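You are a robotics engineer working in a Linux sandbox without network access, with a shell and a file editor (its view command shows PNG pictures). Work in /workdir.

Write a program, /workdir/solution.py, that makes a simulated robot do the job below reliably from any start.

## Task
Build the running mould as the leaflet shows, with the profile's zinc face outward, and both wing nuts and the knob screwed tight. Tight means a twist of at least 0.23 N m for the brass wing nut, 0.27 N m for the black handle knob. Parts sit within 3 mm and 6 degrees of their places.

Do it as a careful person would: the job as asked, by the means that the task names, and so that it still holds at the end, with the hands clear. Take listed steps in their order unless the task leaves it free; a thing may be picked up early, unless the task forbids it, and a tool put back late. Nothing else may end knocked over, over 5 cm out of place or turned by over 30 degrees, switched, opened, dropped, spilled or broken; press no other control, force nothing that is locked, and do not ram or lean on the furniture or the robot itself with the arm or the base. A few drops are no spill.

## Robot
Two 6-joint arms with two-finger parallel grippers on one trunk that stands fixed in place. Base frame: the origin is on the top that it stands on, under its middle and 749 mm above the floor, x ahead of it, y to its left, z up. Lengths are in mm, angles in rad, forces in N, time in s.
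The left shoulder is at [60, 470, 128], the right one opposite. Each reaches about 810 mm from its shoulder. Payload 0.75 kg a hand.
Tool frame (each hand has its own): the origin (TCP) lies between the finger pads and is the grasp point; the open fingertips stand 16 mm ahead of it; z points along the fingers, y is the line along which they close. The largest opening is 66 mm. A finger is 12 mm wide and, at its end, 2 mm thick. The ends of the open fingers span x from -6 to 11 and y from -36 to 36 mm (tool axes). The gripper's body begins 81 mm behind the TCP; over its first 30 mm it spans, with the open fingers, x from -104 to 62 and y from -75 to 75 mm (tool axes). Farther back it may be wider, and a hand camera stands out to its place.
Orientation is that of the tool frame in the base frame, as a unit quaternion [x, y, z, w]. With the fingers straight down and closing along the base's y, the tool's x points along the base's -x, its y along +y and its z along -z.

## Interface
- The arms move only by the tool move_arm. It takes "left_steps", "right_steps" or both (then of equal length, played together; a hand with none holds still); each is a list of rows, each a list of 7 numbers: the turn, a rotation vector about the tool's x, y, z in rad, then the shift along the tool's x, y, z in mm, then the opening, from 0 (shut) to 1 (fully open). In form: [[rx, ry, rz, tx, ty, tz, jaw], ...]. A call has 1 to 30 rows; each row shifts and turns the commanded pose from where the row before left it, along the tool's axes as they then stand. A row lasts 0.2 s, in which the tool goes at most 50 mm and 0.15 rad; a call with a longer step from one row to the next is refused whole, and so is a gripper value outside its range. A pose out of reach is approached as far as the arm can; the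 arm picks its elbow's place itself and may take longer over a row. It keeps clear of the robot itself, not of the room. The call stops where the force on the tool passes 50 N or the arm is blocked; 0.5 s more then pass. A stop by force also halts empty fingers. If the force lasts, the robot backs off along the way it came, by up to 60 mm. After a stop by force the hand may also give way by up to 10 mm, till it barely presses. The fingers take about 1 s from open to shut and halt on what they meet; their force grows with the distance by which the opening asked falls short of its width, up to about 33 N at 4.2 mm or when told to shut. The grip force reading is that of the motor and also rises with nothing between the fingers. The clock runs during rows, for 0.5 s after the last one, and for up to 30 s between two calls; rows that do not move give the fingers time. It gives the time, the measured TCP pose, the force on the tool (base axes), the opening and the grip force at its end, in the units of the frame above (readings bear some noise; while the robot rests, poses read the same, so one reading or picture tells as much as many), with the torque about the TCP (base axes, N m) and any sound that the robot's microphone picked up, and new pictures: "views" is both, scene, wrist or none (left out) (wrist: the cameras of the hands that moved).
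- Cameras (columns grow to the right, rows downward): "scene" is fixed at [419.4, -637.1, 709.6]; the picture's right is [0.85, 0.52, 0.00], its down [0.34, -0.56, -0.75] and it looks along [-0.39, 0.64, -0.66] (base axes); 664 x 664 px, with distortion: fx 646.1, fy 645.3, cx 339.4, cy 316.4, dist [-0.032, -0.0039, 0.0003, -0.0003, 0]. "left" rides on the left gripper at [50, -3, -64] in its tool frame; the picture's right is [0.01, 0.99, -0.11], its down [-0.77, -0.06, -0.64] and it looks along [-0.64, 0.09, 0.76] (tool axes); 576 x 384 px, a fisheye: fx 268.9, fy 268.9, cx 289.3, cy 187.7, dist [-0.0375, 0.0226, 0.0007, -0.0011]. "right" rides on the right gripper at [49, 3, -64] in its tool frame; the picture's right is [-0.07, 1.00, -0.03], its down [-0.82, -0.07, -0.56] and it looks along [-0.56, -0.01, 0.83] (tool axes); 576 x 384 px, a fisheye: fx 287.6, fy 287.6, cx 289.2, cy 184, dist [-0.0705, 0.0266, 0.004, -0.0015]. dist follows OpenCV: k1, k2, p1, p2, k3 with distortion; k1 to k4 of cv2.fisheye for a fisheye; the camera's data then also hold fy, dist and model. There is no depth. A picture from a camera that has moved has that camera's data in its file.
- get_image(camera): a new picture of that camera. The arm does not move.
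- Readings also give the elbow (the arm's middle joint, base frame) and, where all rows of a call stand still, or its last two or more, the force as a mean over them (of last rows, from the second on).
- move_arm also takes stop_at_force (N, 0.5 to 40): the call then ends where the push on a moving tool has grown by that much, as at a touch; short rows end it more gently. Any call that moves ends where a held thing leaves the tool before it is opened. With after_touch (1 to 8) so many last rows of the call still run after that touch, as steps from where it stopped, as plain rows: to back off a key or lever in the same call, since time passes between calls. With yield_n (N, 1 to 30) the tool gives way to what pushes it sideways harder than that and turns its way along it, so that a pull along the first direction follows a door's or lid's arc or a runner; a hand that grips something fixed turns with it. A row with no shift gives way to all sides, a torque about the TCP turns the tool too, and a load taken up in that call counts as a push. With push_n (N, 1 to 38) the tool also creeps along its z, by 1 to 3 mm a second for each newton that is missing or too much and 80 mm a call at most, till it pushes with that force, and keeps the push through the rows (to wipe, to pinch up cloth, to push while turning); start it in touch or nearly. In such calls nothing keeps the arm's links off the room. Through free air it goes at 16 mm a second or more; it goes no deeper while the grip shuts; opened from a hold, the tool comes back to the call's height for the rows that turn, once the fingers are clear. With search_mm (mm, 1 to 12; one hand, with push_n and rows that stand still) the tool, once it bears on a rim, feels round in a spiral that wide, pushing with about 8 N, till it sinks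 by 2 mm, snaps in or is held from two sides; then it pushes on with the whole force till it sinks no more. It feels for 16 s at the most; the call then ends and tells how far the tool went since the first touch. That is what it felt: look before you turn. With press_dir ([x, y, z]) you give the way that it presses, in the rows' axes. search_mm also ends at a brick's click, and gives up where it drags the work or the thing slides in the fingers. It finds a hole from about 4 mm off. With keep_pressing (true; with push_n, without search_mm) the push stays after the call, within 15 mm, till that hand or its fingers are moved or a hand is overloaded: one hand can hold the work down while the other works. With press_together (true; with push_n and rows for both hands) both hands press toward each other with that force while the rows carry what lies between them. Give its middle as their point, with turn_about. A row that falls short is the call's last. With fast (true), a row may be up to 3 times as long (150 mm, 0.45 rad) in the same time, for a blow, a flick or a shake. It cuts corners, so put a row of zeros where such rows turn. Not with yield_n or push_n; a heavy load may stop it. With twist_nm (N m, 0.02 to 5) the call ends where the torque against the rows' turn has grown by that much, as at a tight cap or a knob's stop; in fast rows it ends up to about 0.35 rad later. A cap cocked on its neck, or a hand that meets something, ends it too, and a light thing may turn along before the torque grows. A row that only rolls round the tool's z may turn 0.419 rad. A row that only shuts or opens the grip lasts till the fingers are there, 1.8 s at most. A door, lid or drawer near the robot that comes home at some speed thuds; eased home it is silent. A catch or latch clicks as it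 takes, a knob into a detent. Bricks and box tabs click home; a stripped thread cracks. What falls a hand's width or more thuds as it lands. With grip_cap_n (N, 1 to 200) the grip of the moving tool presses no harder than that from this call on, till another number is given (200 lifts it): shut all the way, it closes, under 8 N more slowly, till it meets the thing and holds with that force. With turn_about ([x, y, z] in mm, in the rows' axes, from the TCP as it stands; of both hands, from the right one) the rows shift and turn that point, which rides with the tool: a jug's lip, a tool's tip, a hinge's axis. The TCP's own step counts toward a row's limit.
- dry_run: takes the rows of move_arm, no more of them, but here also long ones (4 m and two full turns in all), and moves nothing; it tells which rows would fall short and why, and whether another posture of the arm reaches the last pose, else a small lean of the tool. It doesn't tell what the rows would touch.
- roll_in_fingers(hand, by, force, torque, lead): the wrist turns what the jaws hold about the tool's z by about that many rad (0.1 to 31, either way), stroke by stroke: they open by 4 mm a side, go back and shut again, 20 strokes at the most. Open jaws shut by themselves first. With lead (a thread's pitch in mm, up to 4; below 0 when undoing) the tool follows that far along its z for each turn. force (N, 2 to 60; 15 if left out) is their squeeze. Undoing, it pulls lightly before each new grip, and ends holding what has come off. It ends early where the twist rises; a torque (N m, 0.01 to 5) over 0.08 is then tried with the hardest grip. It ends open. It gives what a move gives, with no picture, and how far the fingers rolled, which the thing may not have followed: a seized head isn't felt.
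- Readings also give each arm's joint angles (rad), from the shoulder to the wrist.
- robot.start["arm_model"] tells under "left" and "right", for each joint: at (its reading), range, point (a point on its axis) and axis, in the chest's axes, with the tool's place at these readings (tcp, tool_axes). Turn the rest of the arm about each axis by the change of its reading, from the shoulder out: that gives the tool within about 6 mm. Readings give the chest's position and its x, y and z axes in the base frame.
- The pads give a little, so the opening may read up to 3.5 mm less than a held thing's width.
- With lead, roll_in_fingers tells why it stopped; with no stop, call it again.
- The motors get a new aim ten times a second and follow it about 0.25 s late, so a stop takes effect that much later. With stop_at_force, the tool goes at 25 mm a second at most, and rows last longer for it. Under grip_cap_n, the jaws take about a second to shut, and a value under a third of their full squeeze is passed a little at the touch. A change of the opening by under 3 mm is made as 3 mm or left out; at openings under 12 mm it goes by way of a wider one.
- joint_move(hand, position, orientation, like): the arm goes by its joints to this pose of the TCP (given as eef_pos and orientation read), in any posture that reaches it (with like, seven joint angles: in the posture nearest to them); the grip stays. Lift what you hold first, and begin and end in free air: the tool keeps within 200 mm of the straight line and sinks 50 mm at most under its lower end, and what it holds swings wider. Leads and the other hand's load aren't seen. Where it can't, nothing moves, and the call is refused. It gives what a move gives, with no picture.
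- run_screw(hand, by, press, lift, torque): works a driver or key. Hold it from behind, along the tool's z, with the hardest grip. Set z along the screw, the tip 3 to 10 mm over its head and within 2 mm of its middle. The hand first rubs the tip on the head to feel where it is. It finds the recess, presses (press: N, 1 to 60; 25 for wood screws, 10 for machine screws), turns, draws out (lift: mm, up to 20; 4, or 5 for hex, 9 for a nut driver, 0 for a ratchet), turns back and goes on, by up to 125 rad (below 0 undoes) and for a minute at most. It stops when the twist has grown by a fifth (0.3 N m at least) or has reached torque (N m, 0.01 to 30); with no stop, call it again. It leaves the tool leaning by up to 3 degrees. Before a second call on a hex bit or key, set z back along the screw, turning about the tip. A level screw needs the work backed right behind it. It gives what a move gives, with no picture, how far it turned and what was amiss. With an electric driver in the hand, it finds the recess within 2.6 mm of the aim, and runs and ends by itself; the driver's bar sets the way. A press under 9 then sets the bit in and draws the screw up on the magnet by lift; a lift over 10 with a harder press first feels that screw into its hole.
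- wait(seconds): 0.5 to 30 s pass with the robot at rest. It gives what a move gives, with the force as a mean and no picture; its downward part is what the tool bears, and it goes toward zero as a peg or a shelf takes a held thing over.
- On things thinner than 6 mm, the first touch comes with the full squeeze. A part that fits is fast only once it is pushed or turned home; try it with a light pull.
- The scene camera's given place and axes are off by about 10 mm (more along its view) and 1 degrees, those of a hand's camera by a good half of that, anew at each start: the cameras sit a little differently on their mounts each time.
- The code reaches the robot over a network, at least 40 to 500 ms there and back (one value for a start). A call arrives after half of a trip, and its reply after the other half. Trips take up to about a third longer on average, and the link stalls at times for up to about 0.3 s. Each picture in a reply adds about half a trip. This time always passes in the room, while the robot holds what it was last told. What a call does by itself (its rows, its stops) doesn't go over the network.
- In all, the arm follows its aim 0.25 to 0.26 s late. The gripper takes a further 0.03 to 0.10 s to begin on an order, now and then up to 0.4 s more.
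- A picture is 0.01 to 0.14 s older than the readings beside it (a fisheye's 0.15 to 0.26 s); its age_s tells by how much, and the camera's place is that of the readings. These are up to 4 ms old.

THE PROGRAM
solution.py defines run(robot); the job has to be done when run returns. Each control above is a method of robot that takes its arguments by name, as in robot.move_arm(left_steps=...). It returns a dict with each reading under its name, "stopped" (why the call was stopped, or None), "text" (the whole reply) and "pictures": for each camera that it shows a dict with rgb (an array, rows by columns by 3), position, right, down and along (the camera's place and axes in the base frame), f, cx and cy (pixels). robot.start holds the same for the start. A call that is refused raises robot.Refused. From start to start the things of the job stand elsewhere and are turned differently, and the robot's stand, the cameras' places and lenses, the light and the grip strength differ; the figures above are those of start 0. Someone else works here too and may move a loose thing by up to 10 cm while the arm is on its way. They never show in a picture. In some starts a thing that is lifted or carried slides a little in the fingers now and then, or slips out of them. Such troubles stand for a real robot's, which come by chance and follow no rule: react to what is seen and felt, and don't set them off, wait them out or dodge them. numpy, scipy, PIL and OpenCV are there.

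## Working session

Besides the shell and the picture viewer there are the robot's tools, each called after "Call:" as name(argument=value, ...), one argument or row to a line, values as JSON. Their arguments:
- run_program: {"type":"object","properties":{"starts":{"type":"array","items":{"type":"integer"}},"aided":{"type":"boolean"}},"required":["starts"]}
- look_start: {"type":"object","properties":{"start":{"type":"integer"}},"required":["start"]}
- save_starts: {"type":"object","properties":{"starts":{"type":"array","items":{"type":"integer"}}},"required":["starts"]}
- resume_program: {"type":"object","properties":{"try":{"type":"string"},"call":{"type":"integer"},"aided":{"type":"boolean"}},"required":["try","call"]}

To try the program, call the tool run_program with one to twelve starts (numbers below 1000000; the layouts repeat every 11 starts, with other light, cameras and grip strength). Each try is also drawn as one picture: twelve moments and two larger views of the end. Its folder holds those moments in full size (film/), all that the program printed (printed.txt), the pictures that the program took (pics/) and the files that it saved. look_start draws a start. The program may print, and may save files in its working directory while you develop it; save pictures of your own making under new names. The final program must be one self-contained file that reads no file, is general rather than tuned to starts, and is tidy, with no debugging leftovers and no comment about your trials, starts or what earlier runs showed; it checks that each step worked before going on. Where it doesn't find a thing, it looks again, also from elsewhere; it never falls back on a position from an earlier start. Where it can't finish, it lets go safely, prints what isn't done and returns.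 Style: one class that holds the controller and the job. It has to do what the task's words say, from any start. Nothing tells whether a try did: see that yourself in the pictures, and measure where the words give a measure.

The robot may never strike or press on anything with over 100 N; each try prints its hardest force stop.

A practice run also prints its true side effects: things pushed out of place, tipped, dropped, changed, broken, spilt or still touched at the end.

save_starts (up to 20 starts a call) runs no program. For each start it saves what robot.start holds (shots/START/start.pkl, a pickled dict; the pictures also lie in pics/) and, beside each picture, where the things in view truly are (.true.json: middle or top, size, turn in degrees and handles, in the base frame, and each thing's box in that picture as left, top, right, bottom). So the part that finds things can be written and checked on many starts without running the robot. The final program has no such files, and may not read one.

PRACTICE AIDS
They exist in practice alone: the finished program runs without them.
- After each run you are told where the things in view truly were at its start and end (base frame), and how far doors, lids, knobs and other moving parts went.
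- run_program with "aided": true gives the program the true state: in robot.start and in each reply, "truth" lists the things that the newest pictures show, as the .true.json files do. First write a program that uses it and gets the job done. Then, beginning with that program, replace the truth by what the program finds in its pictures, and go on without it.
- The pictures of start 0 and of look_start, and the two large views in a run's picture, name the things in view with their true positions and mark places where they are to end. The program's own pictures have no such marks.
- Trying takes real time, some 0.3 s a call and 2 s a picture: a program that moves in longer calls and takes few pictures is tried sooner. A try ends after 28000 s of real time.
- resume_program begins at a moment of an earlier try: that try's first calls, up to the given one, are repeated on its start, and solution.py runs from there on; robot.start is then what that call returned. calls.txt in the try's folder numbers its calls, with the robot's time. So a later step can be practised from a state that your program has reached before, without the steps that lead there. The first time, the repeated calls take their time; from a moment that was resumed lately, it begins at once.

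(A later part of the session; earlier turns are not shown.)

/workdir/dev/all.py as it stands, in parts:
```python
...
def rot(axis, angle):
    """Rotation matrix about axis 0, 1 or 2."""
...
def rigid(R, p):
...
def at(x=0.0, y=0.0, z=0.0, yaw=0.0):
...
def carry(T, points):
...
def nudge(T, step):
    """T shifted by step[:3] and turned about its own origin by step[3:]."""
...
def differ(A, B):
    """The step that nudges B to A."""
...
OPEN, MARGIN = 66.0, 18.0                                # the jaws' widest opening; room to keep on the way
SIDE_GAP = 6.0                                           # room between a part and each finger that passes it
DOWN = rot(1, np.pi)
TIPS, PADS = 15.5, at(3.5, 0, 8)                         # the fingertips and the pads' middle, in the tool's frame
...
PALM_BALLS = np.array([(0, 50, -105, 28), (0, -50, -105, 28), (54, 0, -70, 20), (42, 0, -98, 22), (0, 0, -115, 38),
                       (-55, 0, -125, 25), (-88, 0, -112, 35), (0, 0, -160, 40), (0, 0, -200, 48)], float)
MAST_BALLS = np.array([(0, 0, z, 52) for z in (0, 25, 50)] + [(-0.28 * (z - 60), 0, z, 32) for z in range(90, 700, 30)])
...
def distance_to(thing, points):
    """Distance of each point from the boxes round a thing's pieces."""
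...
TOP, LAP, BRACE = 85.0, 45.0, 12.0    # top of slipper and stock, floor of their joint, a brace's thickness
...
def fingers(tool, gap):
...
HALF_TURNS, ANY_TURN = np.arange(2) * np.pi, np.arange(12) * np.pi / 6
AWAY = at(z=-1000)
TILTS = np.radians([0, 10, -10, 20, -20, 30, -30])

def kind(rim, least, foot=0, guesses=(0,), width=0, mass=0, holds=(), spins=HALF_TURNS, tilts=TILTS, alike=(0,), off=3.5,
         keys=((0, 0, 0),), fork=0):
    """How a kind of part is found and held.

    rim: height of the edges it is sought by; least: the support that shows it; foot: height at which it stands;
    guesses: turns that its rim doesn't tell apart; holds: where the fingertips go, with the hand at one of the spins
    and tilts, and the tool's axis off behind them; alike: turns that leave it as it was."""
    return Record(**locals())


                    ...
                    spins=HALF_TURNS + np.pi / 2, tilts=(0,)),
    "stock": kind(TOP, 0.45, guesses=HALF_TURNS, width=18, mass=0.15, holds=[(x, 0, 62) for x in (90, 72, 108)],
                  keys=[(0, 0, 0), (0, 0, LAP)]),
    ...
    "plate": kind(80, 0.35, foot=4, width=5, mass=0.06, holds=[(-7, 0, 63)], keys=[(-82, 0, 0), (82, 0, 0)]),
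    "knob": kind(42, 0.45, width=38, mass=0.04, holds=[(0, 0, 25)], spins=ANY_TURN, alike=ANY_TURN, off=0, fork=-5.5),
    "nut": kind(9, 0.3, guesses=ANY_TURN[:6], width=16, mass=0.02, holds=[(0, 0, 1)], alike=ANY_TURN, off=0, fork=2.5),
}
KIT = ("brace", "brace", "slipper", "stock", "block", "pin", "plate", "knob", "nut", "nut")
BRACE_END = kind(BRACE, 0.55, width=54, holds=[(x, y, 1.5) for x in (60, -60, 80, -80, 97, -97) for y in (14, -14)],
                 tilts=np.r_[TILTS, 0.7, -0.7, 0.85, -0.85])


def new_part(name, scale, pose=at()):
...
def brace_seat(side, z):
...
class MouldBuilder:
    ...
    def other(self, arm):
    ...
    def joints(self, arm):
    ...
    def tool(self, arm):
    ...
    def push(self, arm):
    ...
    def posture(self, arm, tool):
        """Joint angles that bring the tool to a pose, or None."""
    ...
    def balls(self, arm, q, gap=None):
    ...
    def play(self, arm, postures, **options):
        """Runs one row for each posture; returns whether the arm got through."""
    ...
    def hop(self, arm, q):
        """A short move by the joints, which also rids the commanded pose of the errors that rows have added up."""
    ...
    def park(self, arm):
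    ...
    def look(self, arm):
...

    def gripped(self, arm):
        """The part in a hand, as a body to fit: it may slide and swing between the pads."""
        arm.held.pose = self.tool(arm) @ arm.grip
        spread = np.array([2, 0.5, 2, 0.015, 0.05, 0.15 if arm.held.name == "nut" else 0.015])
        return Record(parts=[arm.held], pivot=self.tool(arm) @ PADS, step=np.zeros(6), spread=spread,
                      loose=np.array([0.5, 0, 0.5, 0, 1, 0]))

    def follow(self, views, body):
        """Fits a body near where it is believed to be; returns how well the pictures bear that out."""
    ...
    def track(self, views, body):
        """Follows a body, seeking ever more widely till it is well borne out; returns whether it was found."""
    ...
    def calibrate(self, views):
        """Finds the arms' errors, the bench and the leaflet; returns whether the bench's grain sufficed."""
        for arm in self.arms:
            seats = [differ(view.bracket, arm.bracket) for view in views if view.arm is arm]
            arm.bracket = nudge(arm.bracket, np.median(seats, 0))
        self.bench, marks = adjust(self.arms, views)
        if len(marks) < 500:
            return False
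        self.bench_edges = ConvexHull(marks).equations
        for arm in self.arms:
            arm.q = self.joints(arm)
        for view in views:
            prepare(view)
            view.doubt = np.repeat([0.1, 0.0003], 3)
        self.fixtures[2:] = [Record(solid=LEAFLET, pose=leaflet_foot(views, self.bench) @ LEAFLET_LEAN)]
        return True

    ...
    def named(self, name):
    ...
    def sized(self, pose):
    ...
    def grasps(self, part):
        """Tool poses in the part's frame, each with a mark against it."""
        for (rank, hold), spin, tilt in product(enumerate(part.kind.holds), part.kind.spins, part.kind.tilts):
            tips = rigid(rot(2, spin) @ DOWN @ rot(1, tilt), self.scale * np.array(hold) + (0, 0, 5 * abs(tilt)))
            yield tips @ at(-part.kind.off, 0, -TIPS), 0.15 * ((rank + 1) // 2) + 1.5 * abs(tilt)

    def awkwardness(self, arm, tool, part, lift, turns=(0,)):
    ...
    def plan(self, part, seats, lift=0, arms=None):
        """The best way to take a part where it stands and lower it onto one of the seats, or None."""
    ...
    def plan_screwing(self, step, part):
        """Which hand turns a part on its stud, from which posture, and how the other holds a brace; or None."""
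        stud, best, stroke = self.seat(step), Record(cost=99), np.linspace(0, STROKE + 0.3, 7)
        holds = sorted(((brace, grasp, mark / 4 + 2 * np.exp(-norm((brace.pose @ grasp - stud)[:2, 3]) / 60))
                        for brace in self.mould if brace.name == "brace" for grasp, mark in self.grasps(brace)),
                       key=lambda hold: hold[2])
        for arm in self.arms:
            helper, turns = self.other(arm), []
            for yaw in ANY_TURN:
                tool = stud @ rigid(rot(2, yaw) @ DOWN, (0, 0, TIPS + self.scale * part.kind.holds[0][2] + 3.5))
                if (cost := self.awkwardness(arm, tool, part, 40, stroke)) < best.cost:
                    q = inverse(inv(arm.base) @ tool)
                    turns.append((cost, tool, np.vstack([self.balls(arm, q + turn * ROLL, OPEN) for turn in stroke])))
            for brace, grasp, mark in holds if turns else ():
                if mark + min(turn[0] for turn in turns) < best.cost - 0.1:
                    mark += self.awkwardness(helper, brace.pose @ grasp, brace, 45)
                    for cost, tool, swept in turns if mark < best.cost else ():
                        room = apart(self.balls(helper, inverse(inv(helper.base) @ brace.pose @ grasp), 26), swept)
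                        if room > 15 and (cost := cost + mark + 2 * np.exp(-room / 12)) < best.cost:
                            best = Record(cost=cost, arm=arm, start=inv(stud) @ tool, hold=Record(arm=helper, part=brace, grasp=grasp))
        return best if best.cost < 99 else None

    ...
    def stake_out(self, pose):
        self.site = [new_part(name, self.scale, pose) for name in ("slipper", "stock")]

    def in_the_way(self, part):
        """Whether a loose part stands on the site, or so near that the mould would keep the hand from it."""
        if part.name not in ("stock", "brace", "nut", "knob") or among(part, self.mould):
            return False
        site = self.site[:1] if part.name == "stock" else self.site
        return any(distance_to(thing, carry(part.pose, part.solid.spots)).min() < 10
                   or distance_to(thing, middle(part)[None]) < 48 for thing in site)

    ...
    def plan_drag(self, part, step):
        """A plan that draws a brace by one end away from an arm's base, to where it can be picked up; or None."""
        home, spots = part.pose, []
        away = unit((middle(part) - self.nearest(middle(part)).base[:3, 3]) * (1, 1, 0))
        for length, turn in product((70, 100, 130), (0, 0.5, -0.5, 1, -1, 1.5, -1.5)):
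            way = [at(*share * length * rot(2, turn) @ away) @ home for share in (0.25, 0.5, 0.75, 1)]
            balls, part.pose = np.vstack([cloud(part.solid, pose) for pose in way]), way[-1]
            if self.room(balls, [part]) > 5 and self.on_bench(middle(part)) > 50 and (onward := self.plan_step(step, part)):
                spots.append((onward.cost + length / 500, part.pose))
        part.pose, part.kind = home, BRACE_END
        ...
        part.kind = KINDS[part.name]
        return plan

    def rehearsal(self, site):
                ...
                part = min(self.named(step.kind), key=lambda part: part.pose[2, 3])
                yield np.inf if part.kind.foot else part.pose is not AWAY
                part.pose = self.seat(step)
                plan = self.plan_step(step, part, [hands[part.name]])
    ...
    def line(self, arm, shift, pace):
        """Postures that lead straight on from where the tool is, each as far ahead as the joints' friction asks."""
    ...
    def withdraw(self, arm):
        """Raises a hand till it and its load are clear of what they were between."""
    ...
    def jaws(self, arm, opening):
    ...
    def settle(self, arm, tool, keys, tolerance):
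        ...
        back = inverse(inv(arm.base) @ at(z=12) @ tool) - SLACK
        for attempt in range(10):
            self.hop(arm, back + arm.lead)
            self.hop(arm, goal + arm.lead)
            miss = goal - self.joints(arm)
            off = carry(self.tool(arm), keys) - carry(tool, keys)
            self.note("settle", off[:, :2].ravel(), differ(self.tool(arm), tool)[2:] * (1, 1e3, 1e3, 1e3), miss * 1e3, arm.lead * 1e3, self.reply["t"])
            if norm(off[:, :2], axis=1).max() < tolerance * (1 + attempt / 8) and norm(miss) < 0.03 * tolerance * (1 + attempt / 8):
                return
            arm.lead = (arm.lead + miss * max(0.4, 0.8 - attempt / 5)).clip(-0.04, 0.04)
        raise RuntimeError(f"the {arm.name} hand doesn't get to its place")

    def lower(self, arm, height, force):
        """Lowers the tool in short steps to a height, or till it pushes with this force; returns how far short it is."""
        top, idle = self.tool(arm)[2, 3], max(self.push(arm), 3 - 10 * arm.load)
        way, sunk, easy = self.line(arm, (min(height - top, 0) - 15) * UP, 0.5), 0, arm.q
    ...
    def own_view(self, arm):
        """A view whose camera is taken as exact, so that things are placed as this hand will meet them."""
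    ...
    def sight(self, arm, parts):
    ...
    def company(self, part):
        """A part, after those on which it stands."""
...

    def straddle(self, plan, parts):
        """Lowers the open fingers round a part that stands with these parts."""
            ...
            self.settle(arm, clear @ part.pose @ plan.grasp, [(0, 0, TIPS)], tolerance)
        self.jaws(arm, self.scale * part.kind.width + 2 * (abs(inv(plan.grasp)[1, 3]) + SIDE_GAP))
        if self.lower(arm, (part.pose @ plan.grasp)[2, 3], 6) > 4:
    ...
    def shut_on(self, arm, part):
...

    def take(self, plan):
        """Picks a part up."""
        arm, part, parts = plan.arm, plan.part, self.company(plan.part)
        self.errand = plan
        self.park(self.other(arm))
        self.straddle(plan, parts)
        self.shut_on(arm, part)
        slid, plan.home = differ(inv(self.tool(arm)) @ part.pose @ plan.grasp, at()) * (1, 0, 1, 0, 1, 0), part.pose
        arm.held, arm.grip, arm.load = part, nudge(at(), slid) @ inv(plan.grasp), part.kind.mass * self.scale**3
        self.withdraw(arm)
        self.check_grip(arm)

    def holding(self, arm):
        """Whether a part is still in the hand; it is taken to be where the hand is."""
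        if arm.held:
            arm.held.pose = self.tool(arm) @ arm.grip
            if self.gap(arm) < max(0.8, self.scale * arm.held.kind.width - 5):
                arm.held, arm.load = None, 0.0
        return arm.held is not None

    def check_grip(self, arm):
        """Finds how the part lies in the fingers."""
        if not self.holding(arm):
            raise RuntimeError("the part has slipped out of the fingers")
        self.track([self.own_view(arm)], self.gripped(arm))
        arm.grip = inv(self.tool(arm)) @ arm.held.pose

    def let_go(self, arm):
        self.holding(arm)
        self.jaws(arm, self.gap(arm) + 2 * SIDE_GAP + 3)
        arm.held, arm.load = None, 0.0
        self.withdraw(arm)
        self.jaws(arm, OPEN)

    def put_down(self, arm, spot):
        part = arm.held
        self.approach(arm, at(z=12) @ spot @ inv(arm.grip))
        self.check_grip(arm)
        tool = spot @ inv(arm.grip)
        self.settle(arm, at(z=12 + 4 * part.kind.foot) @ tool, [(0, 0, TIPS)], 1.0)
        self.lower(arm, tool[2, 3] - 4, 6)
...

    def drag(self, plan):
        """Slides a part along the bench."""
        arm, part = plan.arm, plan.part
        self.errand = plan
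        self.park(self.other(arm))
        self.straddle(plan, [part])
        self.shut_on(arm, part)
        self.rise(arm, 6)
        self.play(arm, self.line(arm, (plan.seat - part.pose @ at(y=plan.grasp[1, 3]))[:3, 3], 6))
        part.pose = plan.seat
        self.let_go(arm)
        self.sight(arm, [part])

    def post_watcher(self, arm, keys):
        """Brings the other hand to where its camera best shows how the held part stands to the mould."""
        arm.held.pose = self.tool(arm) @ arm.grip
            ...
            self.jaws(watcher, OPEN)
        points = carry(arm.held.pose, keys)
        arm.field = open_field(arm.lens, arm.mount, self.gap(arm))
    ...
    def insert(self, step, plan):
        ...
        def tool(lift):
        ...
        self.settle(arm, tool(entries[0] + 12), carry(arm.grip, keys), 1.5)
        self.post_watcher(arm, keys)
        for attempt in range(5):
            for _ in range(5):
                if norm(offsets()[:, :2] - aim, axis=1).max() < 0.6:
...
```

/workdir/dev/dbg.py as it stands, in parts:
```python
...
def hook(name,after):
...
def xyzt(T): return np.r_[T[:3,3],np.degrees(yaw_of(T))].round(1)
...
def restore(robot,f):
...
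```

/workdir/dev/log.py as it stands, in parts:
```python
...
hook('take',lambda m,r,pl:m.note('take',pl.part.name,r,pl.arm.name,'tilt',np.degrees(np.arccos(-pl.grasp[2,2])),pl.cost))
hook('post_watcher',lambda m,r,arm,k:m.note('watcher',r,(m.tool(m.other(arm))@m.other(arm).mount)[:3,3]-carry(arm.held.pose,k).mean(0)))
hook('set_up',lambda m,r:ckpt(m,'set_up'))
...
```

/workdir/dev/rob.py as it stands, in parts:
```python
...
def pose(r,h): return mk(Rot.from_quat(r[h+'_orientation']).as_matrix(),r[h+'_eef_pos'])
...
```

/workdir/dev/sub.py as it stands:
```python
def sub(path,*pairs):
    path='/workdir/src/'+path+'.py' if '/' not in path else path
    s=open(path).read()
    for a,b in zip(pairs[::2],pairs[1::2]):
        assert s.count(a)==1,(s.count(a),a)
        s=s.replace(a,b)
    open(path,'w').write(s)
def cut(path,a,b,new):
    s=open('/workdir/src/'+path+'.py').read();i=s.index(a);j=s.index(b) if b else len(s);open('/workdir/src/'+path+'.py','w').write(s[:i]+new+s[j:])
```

View /workdir/dev/a.png

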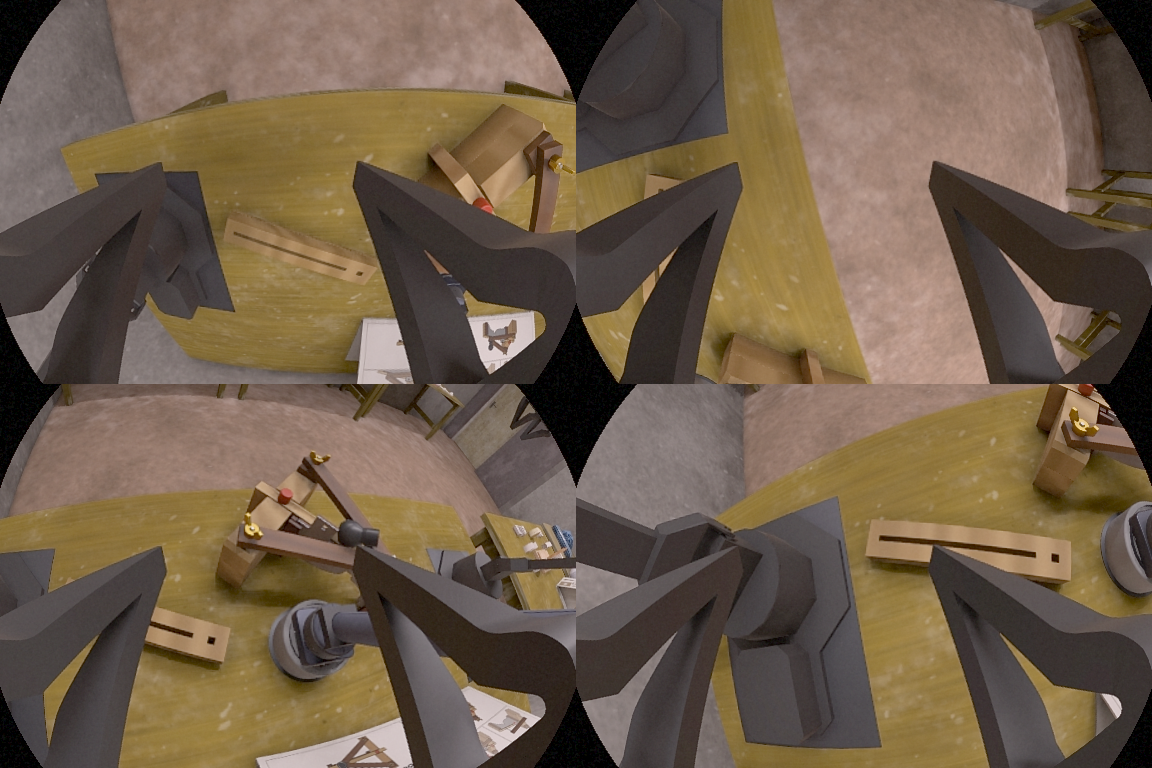

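```bash
cd /workdir
for s in 22 29; do echo == $s; grep -B12 -m1 MISHAP runs/029_start$s/log.txt | grep -v "settle\|lower" | cut -c1-120;  grep -A14 -m1 MISHAP runs/029_start$s/log.txt | grep "TRUE\|reloc\|drag" | cut -c1-120; done; grep -h "drag" runs/029_*/log.txt; head -20 runs/029_start29/err.txt | grep "line" | awk '{print $NF}' | tr '\n' ' '; cd dev; cat > t6.py <<'EOF'
from h import *
import re
n=[l.split()[0] for l in open('/workdir/runs/029_start28/log.txt') if 'MISHAP' in l][0]
m=restore(None,f'/workdir/runs/029_start28/ck_{n}.pkl');p=m.named('brace')[0];a=m.arms[1];print(n,m.scale,xyzt(p.pose),xyzt(m.fixtures[2].pose),m.bench)
p.kind=BRACE_END
for g,mark in m.grasps(p):
    t=p.pose@g;lo=m.posture(a,at(z=5)@t);hi=m.posture(a,at(z=60)@t)
    if lo is None or hi is None: continue
    gap=m.scale*54+12
    room=m.room(np.vstack([m.balls(a,q,gap)[:-4] for q in (lo,hi)]),[p],MAST_BALLS+(0,0,0,12))
    if room>-6: print(carry(t,(3.5,0,TIPS)).round(),t[:3,2].round(1),t[0,0].round(),'room %.1f'%room,m.held_off.get((a.name,*lo.round(2))))
EOF
python3 t6.py | awk '{printf "%s |", $0} NR%2==0{print ""}' | head -40
```

```text
== 22
  669 follow brace 2 0.93 [0.7 -0.5 0.5 -0.1 0.2 -0.2]
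  669 follow brace 2 0.96 [-0.2 0.3 0.3 -0.1 0.2 -0.0]
  669 follow brace 2 0.98 [0.1 -0.0 0.1 -0.1 0.1 -0.0]
  669 follow slipper 2 0.71 [0.2 -0.4 -0.2 -0.1 -0.2 0.0]
  669 rest True 2 [-1.0 1.3 0.1 -1.0 0.3 0.7]
  669 == checkpoint low brace t 813.60 cpu 124
  705 TRUE brace [65.0, -325.0, -3.0] yaw -178.00 tilt 0
  705 follow brace 1 0.05 [-1.5 4.3 -1.5 -0.0 0.0 -0.2]
  705 follow brace 1 0.24 [-5.8 -12.8 -0.1 0.0 0.0 -1.4]
  705 follow brace 1 0.24 [-5.8 -12.8 -0.1 0.0 0.0 -1.4]
  705 follow brace 1 0.19 [-17.4 -12.4 0.1 0.0 0.0 -1.5]
  705 follow brace 1 0.24 [-5.9 -12.8 -0.2 0.0 0.0 -1.5]
  705 MISHAP the brace isn't where it should be
  727 relocated slipper [199.4 -59.2 -9.1 69.7]
  743 relocated brace [68.0 -324.9 -9.0 1.6]
== 29
  275 follow block 1 1.22 [-0.1 -0.3 -0.6 -0.0 -0.1 -0.0]
  286 grip 16.60 17.76 32.60
  289 TRUE pin [106.0, 138.0, 82.0] yaw 16.00 tilt 2
  289 follow pin 1 1.08 [-0.7 0.3 0.8 0.3 7.6 -0.1]
  289 take pin None left tilt 0.00 0.19
  289 MISHAP the left arm can't reach its work
  298 TRUE pin [107.0, 137.0, 127.0] yaw 16.00 tilt 1
  311 relocated slipper [230.1 -31.6 -5.2 150.4]
  322 TRUE pin [232.0, -28.0, 130.0] yaw 166.00 tilt 7
  328 TRUE pin [231.0, -29.0, 124.0] yaw 166.00 tilt 1
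  1025 drag None [29.4 -278.0 -5.3 9.2] [31.2 -281.4 -5.9 10.1] [103.5 14.0 17.0]
build advance g mount set_on g insert 1284 1.0327077504650413 [  -2.4 -331.9   -4.8    0.7] [-190.    10.    -4.3   86. ] -4.340949357866214 |[  59. -317.   -3.] [-0. -0. -1.] -1.0 room 13.5 True |
[  59. -317.   -2.] [-0.2 -0.  -1. ] -1.0 room 13.7 True |[  59. -317.   -2.] [ 0.2  0.  -1. ] -1.0 room 13.2 True |
[  59. -317.   -2.] [-0.3 -0.  -0.9] -1.0 room 14.0 True |[  59. -317.   -2.] [ 0.3  0.  -0.9] -1.0 room 13.0 True |
[  59. -317.   -1.] [-0.5 -0.  -0.9] -1.0 room 14.3 True |[  59. -317.   -1.] [ 0.5  0.  -0.9] -1.0 room 12.8 True |
[  59. -317.    0.] [-0.6 -0.  -0.8] -1.0 room 18.0 True |[  59. -317.    0.] [ 0.6  0.  -0.8] -1.0 room 14.8 True |
[  59. -317.    1.] [-0.8 -0.  -0.7] -1.0 room 18.2 True |[  59. -317.    1.] [ 0.8  0.  -0.7] -1.0 room 16.9 True |
[  59. -317.   -3.] [-0. -0. -1.] 1.0 room 13.4 True |[  59. -317.   -2.] [ 0.2  0.  -1. ] 1.0 room 13.2 True |
[  59. -317.   -2.] [-0.2 -0.  -1. ] 1.0 room 13.7 True |[  59. -317.   -2.] [ 0.3  0.  -0.9] 1.0 room 12.9 True |
[  59. -317.   -2.] [-0.3 -0.  -0.9] 1.0 room 13.9 True |[  59. -317.   -1.] [ 0.5  0.  -0.9] 1.0 room 12.8 True |
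[  59. -317.   -1.] [-0.5 -0.  -0.9] 1.0 room 14.1 True |[  59. -317.    0.] [ 0.6  0.  -0.8] 1.0 room 16.7 True |
[  59. -317.    0.] [-0.6 -0.  -0.8] 1.0 room 16.5 True |[  59. -317.    1.] [ 0.8  0.  -0.7] 1.0 room 16.7 True |
[  59. -317.    1.] [-0.8 -0.  -0.7] 1.0 room 18.4 True |[ -65. -318.   -3.] [-0. -0. -1.] -1.0 room 32.0 True |
[ -65. -318.   -2.] [-0.2 -0.  -1. ] -1.0 room 30.4 True |[ -65. -318.   -2.] [ 0.2  0.  -1. ] -1.0 room 31.7 True |
[ -65. -318.   -1.] [-0.3 -0.  -0.9] -1.0 room 18.5 True |[ -65. -318.   -1.] [ 0.3  0.  -0.9] -1.0 room 31.5 True |
[ -65. -318.   -1.] [-0.5 -0.  -0.9] -1.0 room 13.0 True |[ -65. -318.   -1.] [ 0.5  0.  -0.9] -1.0 room 31.4 True |
[ -65. -318.    0.] [-0.6 -0.  -0.8] -1.0 room 12.9 True |[ -65. -318.    0.] [ 0.6  0.  -0.8] -1.0 room 31.2 True |
[ -65. -318.    1.] [-0.8 -0.  -0.7] -1.0 room 13.0 True |[ -65. -318.    1.] [ 0.8  0.  -0.7] -1.0 room 31.3 True |
[ -65. -318.   -3.] [-0. -0. -1.] 1.0 room 32.0 True |[ -65. -318.   -2.] [ 0.2  0.  -1. ] 1.0 room 31.9 True |
[ -65. -318.   -2.] [-0.2 -0.  -1. ] 1.0 room 32.2 True |[ -65. -318.   -1.] [ 0.3  0.  -0.9] 1.0 room 31.6 True |
[ -65. -318.   -1.] [-0.3 -0.  -0.9] 1.0 room 22.1 True |[ -65. -318.   -1.] [ 0.5  0.  -0.9] 1.0 room 31.5 True |
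[ -65. -318.   -1.] [-0.5 -0.  -0.9] 1.0 room 14.1 True |[ -65. -318.    0.] [ 0.6  0.  -0.8] 1.0 room 31.3 True |
[ -65. -318.    0.] [-0.6 -0.  -0.8] 1.0 room 12.8 True |[ -65. -318.    1.] [ 0.8  0.  -0.7] 1.0 room 31.2 True |
[ -65. -318.    1.] [-0.8 -0.  -0.7] 1.0 room 13.0 True |[ -64. -347.   -3.] [-0. -0. -1.] -1.0 room 3.1 True |
[ -64. -347.   -2.] [-0.2 -0.  -1. ] -1.0 room 3.3 True |[ -64. -347.   -2.] [ 0.2  0.  -1. ] -1.0 room 2.9 True |
[ -64. -347.   -1.] [-0.3 -0.  -0.9] -1.0 room -2.6 None |[ -64. -347.   -1.] [ 0.3  0.  -0.9] -1.0 room 2.6 True |
[ -64. -347.   -1.] [ 0.5  0.  -0.9] -1.0 room 2.5 True |[ -64. -347.    0.] [ 0.6  0.  -0.8] -1.0 room 2.3 True |
[ -64. -347.    1.] [ 0.8  0.  -0.7] -1.0 room 2.4 True |[ -64. -347.   -3.] [-0. -0. -1.] 1.0 room 3.2 True |
[ -64. -347.   -2.] [ 0.2  0.  -1. ] 1.0 room 3.1 True |[ -64. -347.   -2.] [-0.2 -0.  -1. ] 1.0 room 3.3 True |
[ -64. -347.   -1.] [ 0.3  0.  -0.9] 1.0 room 2.7 True |[ -64. -347.   -1.] [-0.3 -0.  -0.9] 1.0 room 3.4 True |
[ -64. -347.   -1.] [ 0.5  0.  -0.9] 1.0 room 2.5 True |[ -64. -347.    0.] [ 0.6  0.  -0.8] 1.0 room 2.4 True |
[ -64. -347.    1.] [ 0.8  0.  -0.7] 1.0 room 2.3 True |[  80. -316.   -3.] [-0. -0. -1.] -1.0 room 13.8 True |
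[  80. -316.   -2.] [-0.2 -0.  -1. ] -1.0 room 14.0 True |[  80. -316.   -2.] [ 0.2  0.  -1. ] -1.0 room 13.5 True |
[  80. -316.   -2.] [-0.3 -0.  -0.9] -1.0 room 14.6 True |[  80. -316.   -2.] [ 0.3  0.  -0.9] -1.0 room 13.3 True |
[  80. -316.   -1.] [-0.5 -0.  -0.9] -1.0 room 18.2 True |[  80. -316.   -1.] [ 0.5  0.  -0.9] -1.0 room 13.0 True |
[  80. -316.    0.] [-0.6 -0.  -0.8] -1.0 room 19.7 True |[  80. -316.    0.] [ 0.6  0.  -0.8] -1.0 room 12.8 True |
[  80. -316.    1.] [-0.8 -0.  -0.7] -1.0 room 22.7 True |[  80. -316.    1.] [ 0.8  0.  -0.7] -1.0 room 13.1 True |
[  80. -316.   -3.] [-0. -0. -1.] 1.0 room 13.7 True |[  80. -316.   -2.] [ 0.2  0.  -1. ] 1.0 room 13.4 True |
[  80. -316.   -2.] [-0.2 -0.  -1. ] 1.0 room 13.9 True |[  80. -316.   -2.] [ 0.3  0.  -0.9] 1.0 room 13.2 True |
[  80. -316.   -2.] [-0.3 -0.  -0.9] 1.0 room 14.2 True |[  80. -316.   -1.] [ 0.5  0.  -0.9] 1.0 room 13.0 True |
[  80. -316.   -1.] [-0.5 -0.  -0.9] 1.0 room 17.8 True |[  80. -316.    0.] [ 0.6  0.  -0.8] 1.0 room 12.7 True |
```

```bash
cd /workdir/dev && python3 - <<'EOF'
from sub import *
sub('05_job','alike=(0,), off=3.5,','alike=(0,), beyond=0,',
'''holds: where the fingertips go, with the hand at one of the spins
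    and tilts, and the tool's axis off behind them; alike: turns that leave it as it was."""''',
'''holds: where it is pinched, with the hand at one of the spins
    and tilts, and the fingertips so far beyond; alike: turns that leave it as it was; keys: the points that have to
    meet their places in the mould; fork: how much wider than the part the jaws are that spin it."""''',
'[(x, 0, 62) for x in (90, 72, 108)]','[(x, 0, 52) for x in (90, 78, 102)]',
'holds=[(0, 0, 25)], spins=ANY_TURN, alike=ANY_TURN, off=0,','holds=[(0, 0, 42)], spins=ANY_TURN, alike=ANY_TURN, beyond=13,',
'alike=ANY_TURN, off=0, fork=2.5','alike=ANY_TURN, fork=2.5',
'''BRACE_END = kind(BRACE, 0.55, width=54, holds=[(x, y, 1.5) for x in (60, -60, 80, -80, 97, -97) for y in (14, -14)],
                 tilts=np.r_[TILTS, 0.7, -0.7, 0.85, -0.85])
''','''BRACE_BACK = kind(BRACE, 0.55, width=54, holds=[(x, 0, BRACE) for x in (0, 25, -25, 48, -48, 68, -68)],
                  spins=HALF_TURNS + np.pi / 2)
''')
sub('12_plan','''            tips = rigid(rot(2, spin) @ DOWN @ rot(1, tilt), self.scale * np.array(hold) + (0, 0, 5 * abs(tilt)))
            yield tips @ at(-part.kind.off, 0, -TIPS), 0.15 * ((rank + 1) // 2) + 1.5 * abs(tilt)
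''','''            pinch = rigid(rot(2, spin) @ DOWN @ rot(1, tilt), self.scale * np.array(hold) + (0, 0, 5 * abs(tilt)))
            grasp = pinch @ at(-PADS[0, 3], 0, part.kind.beyond - TIPS)
            if np.all(distance_to(part, carry(part.pose @ grasp, PALM_BALLS[:, :3])) > PALM_BALLS[:, 3] + 3):
                yield grasp, 0.15 * ((rank + 1) // 2) + 1.5 * abs(tilt)
''',
'''(0, 0, TIPS + self.scale * part.kind.holds[0][2] + 3.5))''','''(0, 0, height))''',
'''        for arm in self.arms:
            helper, turns''','''        height = TIPS + self.scale * part.kind.holds[0][2] + (3.5 if part.name == "nut" else -part.kind.beyond)
        for arm in self.arms:
            helper, turns''',
'''        self.site = [new_part(name, self.scale, pose) for name in ("slipper", "stock")]
''','''        self.site = [new_part(name, self.scale, pose) for name in ("slipper", "stock")]
        self.site += [new_part("brace", self.scale, pose @ self.sized(brace_seat(side, 0))) for side in (-1, 1)]
''',
'''        site = self.site[:1] if part.name == "stock" else self.site
''','''        site = self.site[:{"stock": 1, "brace": 2}.get(part.name, 4)]
''',
'draws a brace by one end away','slides a brace away','BRACE_END','BRACE_BACK',
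'''                yield np.inf if part.kind.foot else part.pose is not AWAY
''','''                if part.pose is not AWAY:
                    yield 1 if part.name == "brace" or not part.kind.foot and self.plan(part, [part.pose]) else np.inf
''')
sub('11_sight','''    def gripped(self, arm):
        """The part in a hand, as a body to fit: it may slide and swing between the pads."""
        arm.held.pose = self.tool(arm) @ arm.grip
        spread = np.array([2, 0.5, 2, 0.015, 0.05,''','''    def gripped(self, arm, swing=0.05, sunk=0.0):
        """The part in a hand, as a body to fit: it may slide and swing between the pads."""
        arm.held.pose = at(z=-sunk) @ self.tool(arm) @ arm.grip
        spread = np.array([2, 0.5, 2, 0.015, swing,''')
cut('13_hand','    def take(self','    def let_go(self','''    def take(self, plan):
        """Picks a part up. One that slides down in the fingers is set back and taken deeper."""
        arm, part, parts = plan.arm, plan.part, self.company(plan.part)
        self.errand = plan
        self.park(self.other(arm))
        self.straddle(plan, parts)
        plan.home = part.pose
        for attempt in range(4):
            self.shut_on(arm, part)
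            slid = differ(inv(self.tool(arm)) @ part.pose @ plan.grasp, at()) * (1, 0, 1, 0, 1, 0)
            arm.held, arm.grip, arm.load = part, nudge(at(), slid) @ inv(plan.grasp), part.kind.mass * self.scale**3
            self.withdraw(arm)
            self.check_grip(arm)
            sunk = (self.tool(arm) - part.pose @ plan.grasp)[2, 3]
            self.note("sunk", float(sunk))
            if sunk < 7:
                return
            self.lower(arm, (plan.home @ plan.grasp)[2, 3] + sunk - 4, 5)
            part.pose = at(z=max(0, (self.tool(arm) - plan.home @ plan.grasp)[2, 3] - sunk)) @ plan.home
            self.jaws(arm, self.scale * part.kind.width + 1.5 * SIDE_GAP)
            arm.held, arm.load = None, 0.0
            self.lower(arm, (part.pose @ plan.grasp)[2, 3], 6)
        raise RuntimeError(f"the {part.name} keeps sliding in the fingers")

    def holding(self, arm):
        """Whether a part is still in the hand; it is taken to be where the hand is."""
        if arm.held:
            arm.held.pose = self.tool(arm) @ arm.grip
            if self.gap(arm) < 0.35 * arm.held.kind.width:
                arm.held, arm.load = None, 0.0
        return arm.held is not None

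    def check_grip(self, arm):
        """Finds how the part lies in the fingers. The other hand helps with the plate, which its own sees edge on."""
        if not self.holding(arm):
            raise RuntimeError("the part has slipped out of the fingers")
        part, views = arm.held, []
        if part.name == "plate" and self.post_watcher(arm):
            views.append(self.look(self.other(arm)))
            self.park(self.other(arm))
        views.append(self.own_view(arm))
        depth = self.scale * (part.kind.rim - part.kind.holds[0][2]) + part.kind.beyond
        trials = [(self.follow(views, self.gripped(arm, 0.02, sunk)) - 0.12 * (sunk > 0), part.pose)
                  for sunk in np.arange(0, depth, 5)]
        arm.grip = inv(self.tool(arm)) @ max(trials, key=first)[1]
        self.track(views, self.gripped(arm, 0.02))
        arm.grip = inv(self.tool(arm)) @ part.pose

''')
cut('13_hand','    def drag(self','    def post_watcher(self','''    def drag(self, plan):
        """Slides a part along the bench with the fingertips on its back."""
        arm, part = plan.arm, plan.part
        self.errand = plan
        self.park(self.other(arm))
        self.straddle(plan, [part], OPEN)
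        way = self.line(arm, (plan.seat - part.pose)[:3, 3] * (1, 1, 0), 5)
        self.play(arm, [arm.q] * (30 - len(way)) + way, push_n=7, press_dir=(-self.tool(arm)[2, :3]).tolist())
        self.note("dragged", self.tool(arm)[:3, 3], np.array(self.reply[arm.name + "_ft_force"]))
        part.pose = self.tool(arm) @ inv(plan.grasp)
        self.hop(arm, self.joints(arm))
        self.let_go(arm)
        self.sight(arm, [part])

''')
sub('13_hand','''    def straddle(self, plan, parts):''','''    def straddle(self, plan, parts, play=2 * SIDE_GAP):''',
'''self.scale * part.kind.width + 2 * (abs(inv(plan.grasp)[1, 3]) + SIDE_GAP))''','''self.scale * part.kind.width + play)''',
'def post_watcher(self, arm, keys):','def post_watcher(self, arm):',
'points = carry(arm.held.pose, keys)','points = carry(arm.held.pose, self.scale * np.array(arm.held.kind.keys))',
'''        self.post_watcher(arm, keys)
        for attempt in range(5):
''','''        for attempt in range(6):
            if attempt % 2 == 0:
                self.post_watcher(arm)
''',
'''        for attempt in range(10):
            self.hop(arm, back + arm.lead)
            self.hop(arm, goal + arm.lead)
''','''        lead = arm.lead
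        for attempt in range(10):
            self.hop(arm, back + lead)
            self.hop(arm, goal + lead)
''',
'''(1 + attempt / 8):
                return
            arm.lead = (arm.lead + miss * max(0.4, 0.8 - attempt / 5)).clip(-0.04, 0.04)
''','''(1 + attempt / 8):
                arm.lead = lead
                return
            if self.push(arm) > 20:
                break
            lead = (lead + miss * max(0.4, 0.8 - attempt / 5)).clip(-0.04, 0.04)
''','miss * 1e3, arm.lead * 1e3, self.reply["t"]','self.push(arm)')
sub('./log.py',"hook('post_watcher',lambda m,r,arm,k:m.note('watcher',r,(m.tool(m.other(arm))@m.other(arm).mount)[:3,3]-carry(arm.held.pose,k).mean(0)))",
"hook('post_watcher',lambda m,r,arm:m.note('watcher',r,(inv(m.tool(arm))@m.tool(m.other(arm))@m.other(arm).mount)[:3,3]))")
EOF
grep checkpoint ../runs/029_start28/log.txt | head -12; grep -h "lower" ../runs/029_start2[2-9]/log.txt | head -0; for s in 22 23 24 26 27 29 32; do grep -A12 "take slipper" ../runs/029_start$s/log.txt | grep lower | head -1 | awk '{printf "%s ", $NF}'; grep scale ../runs/029_start$s/log.txt; done
```

```text
  92 == checkpoint set_up t 138.70 cpu 43
  278 == checkpoint slipper t 320.60 cpu 101
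  370 == checkpoint inserted stock t 421.60 cpu 106
  377 == checkpoint stock t 430.20 cpu 107
  439 == checkpoint inserted pin t 500.80 cpu 110
  446 == checkpoint pin t 509.40 cpu 111
  543 == checkpoint inserted profile plate t 605.10 cpu 117
  550 == checkpoint profile plate t 614.60 cpu 118
  623 == checkpoint inserted low brace t 697.80 cpu 123
  630 == checkpoint low brace t 707.40 cpu 124
  1284 == checkpoint mishap t 707.40 cpu 129
  1468 == checkpoint mishap t 789.60 cpu 133
-1.6]   92 scale 1.05
-1.1]   92 scale 0.97
-3.0]   92 scale 1.00
1.0]   92 scale 0.94
0.8]   92 scale 0.93
-0.8]   92 scale 1.00
-1.1]   92 scale 1.00
```

```bash
cd /workdir && ls && wc -l src/*.py dev/*.py && cat build.sh dev.sh
```

```text
build.sh
dev
dev.sh
lg.sh
pics
runs
shots
solution.py
src
src_ctx4
src_ctx5
src_old
start0
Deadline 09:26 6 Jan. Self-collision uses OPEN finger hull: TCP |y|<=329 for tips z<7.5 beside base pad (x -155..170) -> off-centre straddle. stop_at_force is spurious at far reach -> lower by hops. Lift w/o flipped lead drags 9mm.
Thread torque rises ~0.3-0.8 Nm/rad after seat. Troubles seen: start19 stock slid 10mm; start12 plate left fingers twice at end of lift (fell back in slot).
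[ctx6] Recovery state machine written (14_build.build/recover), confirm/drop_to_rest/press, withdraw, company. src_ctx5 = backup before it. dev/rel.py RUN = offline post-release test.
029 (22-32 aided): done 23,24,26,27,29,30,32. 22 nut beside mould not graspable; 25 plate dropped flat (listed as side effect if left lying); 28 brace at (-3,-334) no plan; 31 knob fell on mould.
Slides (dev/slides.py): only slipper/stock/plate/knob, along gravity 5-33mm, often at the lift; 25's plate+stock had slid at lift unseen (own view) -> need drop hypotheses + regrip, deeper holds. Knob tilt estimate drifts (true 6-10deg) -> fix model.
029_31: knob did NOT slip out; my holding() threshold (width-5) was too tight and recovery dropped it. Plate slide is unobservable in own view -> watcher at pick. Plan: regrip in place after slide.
    19 src/00_head.py
   173 src/01_geom.py
   162 src/02_shapes.py
   233 src/03_edges.py
   117 src/04_calib.py
    74 src/05_job.py
   197 src/10_motion.py
   196 src/11_sight.py
   215 src/12_plan.py
   341 src/13_hand.py
   136 src/14_build.py
     3 src/99_run.py
  1833 dev/all.py
    66 dev/ba.py
    14 dev/c2.py
     9 dev/cal.py
    27 dev/common.py
    12 dev/ctl.py
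     7 dev/ctl2.py
    11 dev/ctl3.py
    37 dev/dbg.py
    46 dev/design.py
    11 dev/det.py
    42 dev/dims.py
    48 dev/dims2.py
    19 dev/dry.py
    16 dev/dry2.py
    22 dev/h.py
    18 dev/ins.py
    31 dev/kin.py
    22 dev/lay.py
     8 dev/leaf.py
    53 dev/log.py
    11 dev/mast.py
    13 dev/mos.py
    18 dev/ortho.py
    77 dev/pba.py
     8 dev/pic.py
     7 dev/r1.py
     7 dev/r2.py
    19 dev/r3.py
    12 dev/rel.py
    87 dev/rob.py
    28 dev/site_.py
    13 dev/slides.py
     9 dev/sub.py
    28 dev/t.py
    10 dev/t1.py
     8 dev/t2.py
     7 dev/t3.py
    13 dev/t4.py
     6 dev/t5.py
    11 dev/t6.py
     6 dev/v.py
    11 dev/z.py
  4627 total
#!/bin/sh
cd /workdir && cat src/*.py > solution.py && python3 -c "import ast;ast.parse(open('solution.py').read())"
#!/bin/sh
# dev.sh body.py : sources + hooks + a dev run()
cd /workdir && cat src/*.py dev/dbg.py dev/log.py "$1" > solution.py && python3 -c "import ast;ast.parse(open('solution.py').read())"
```

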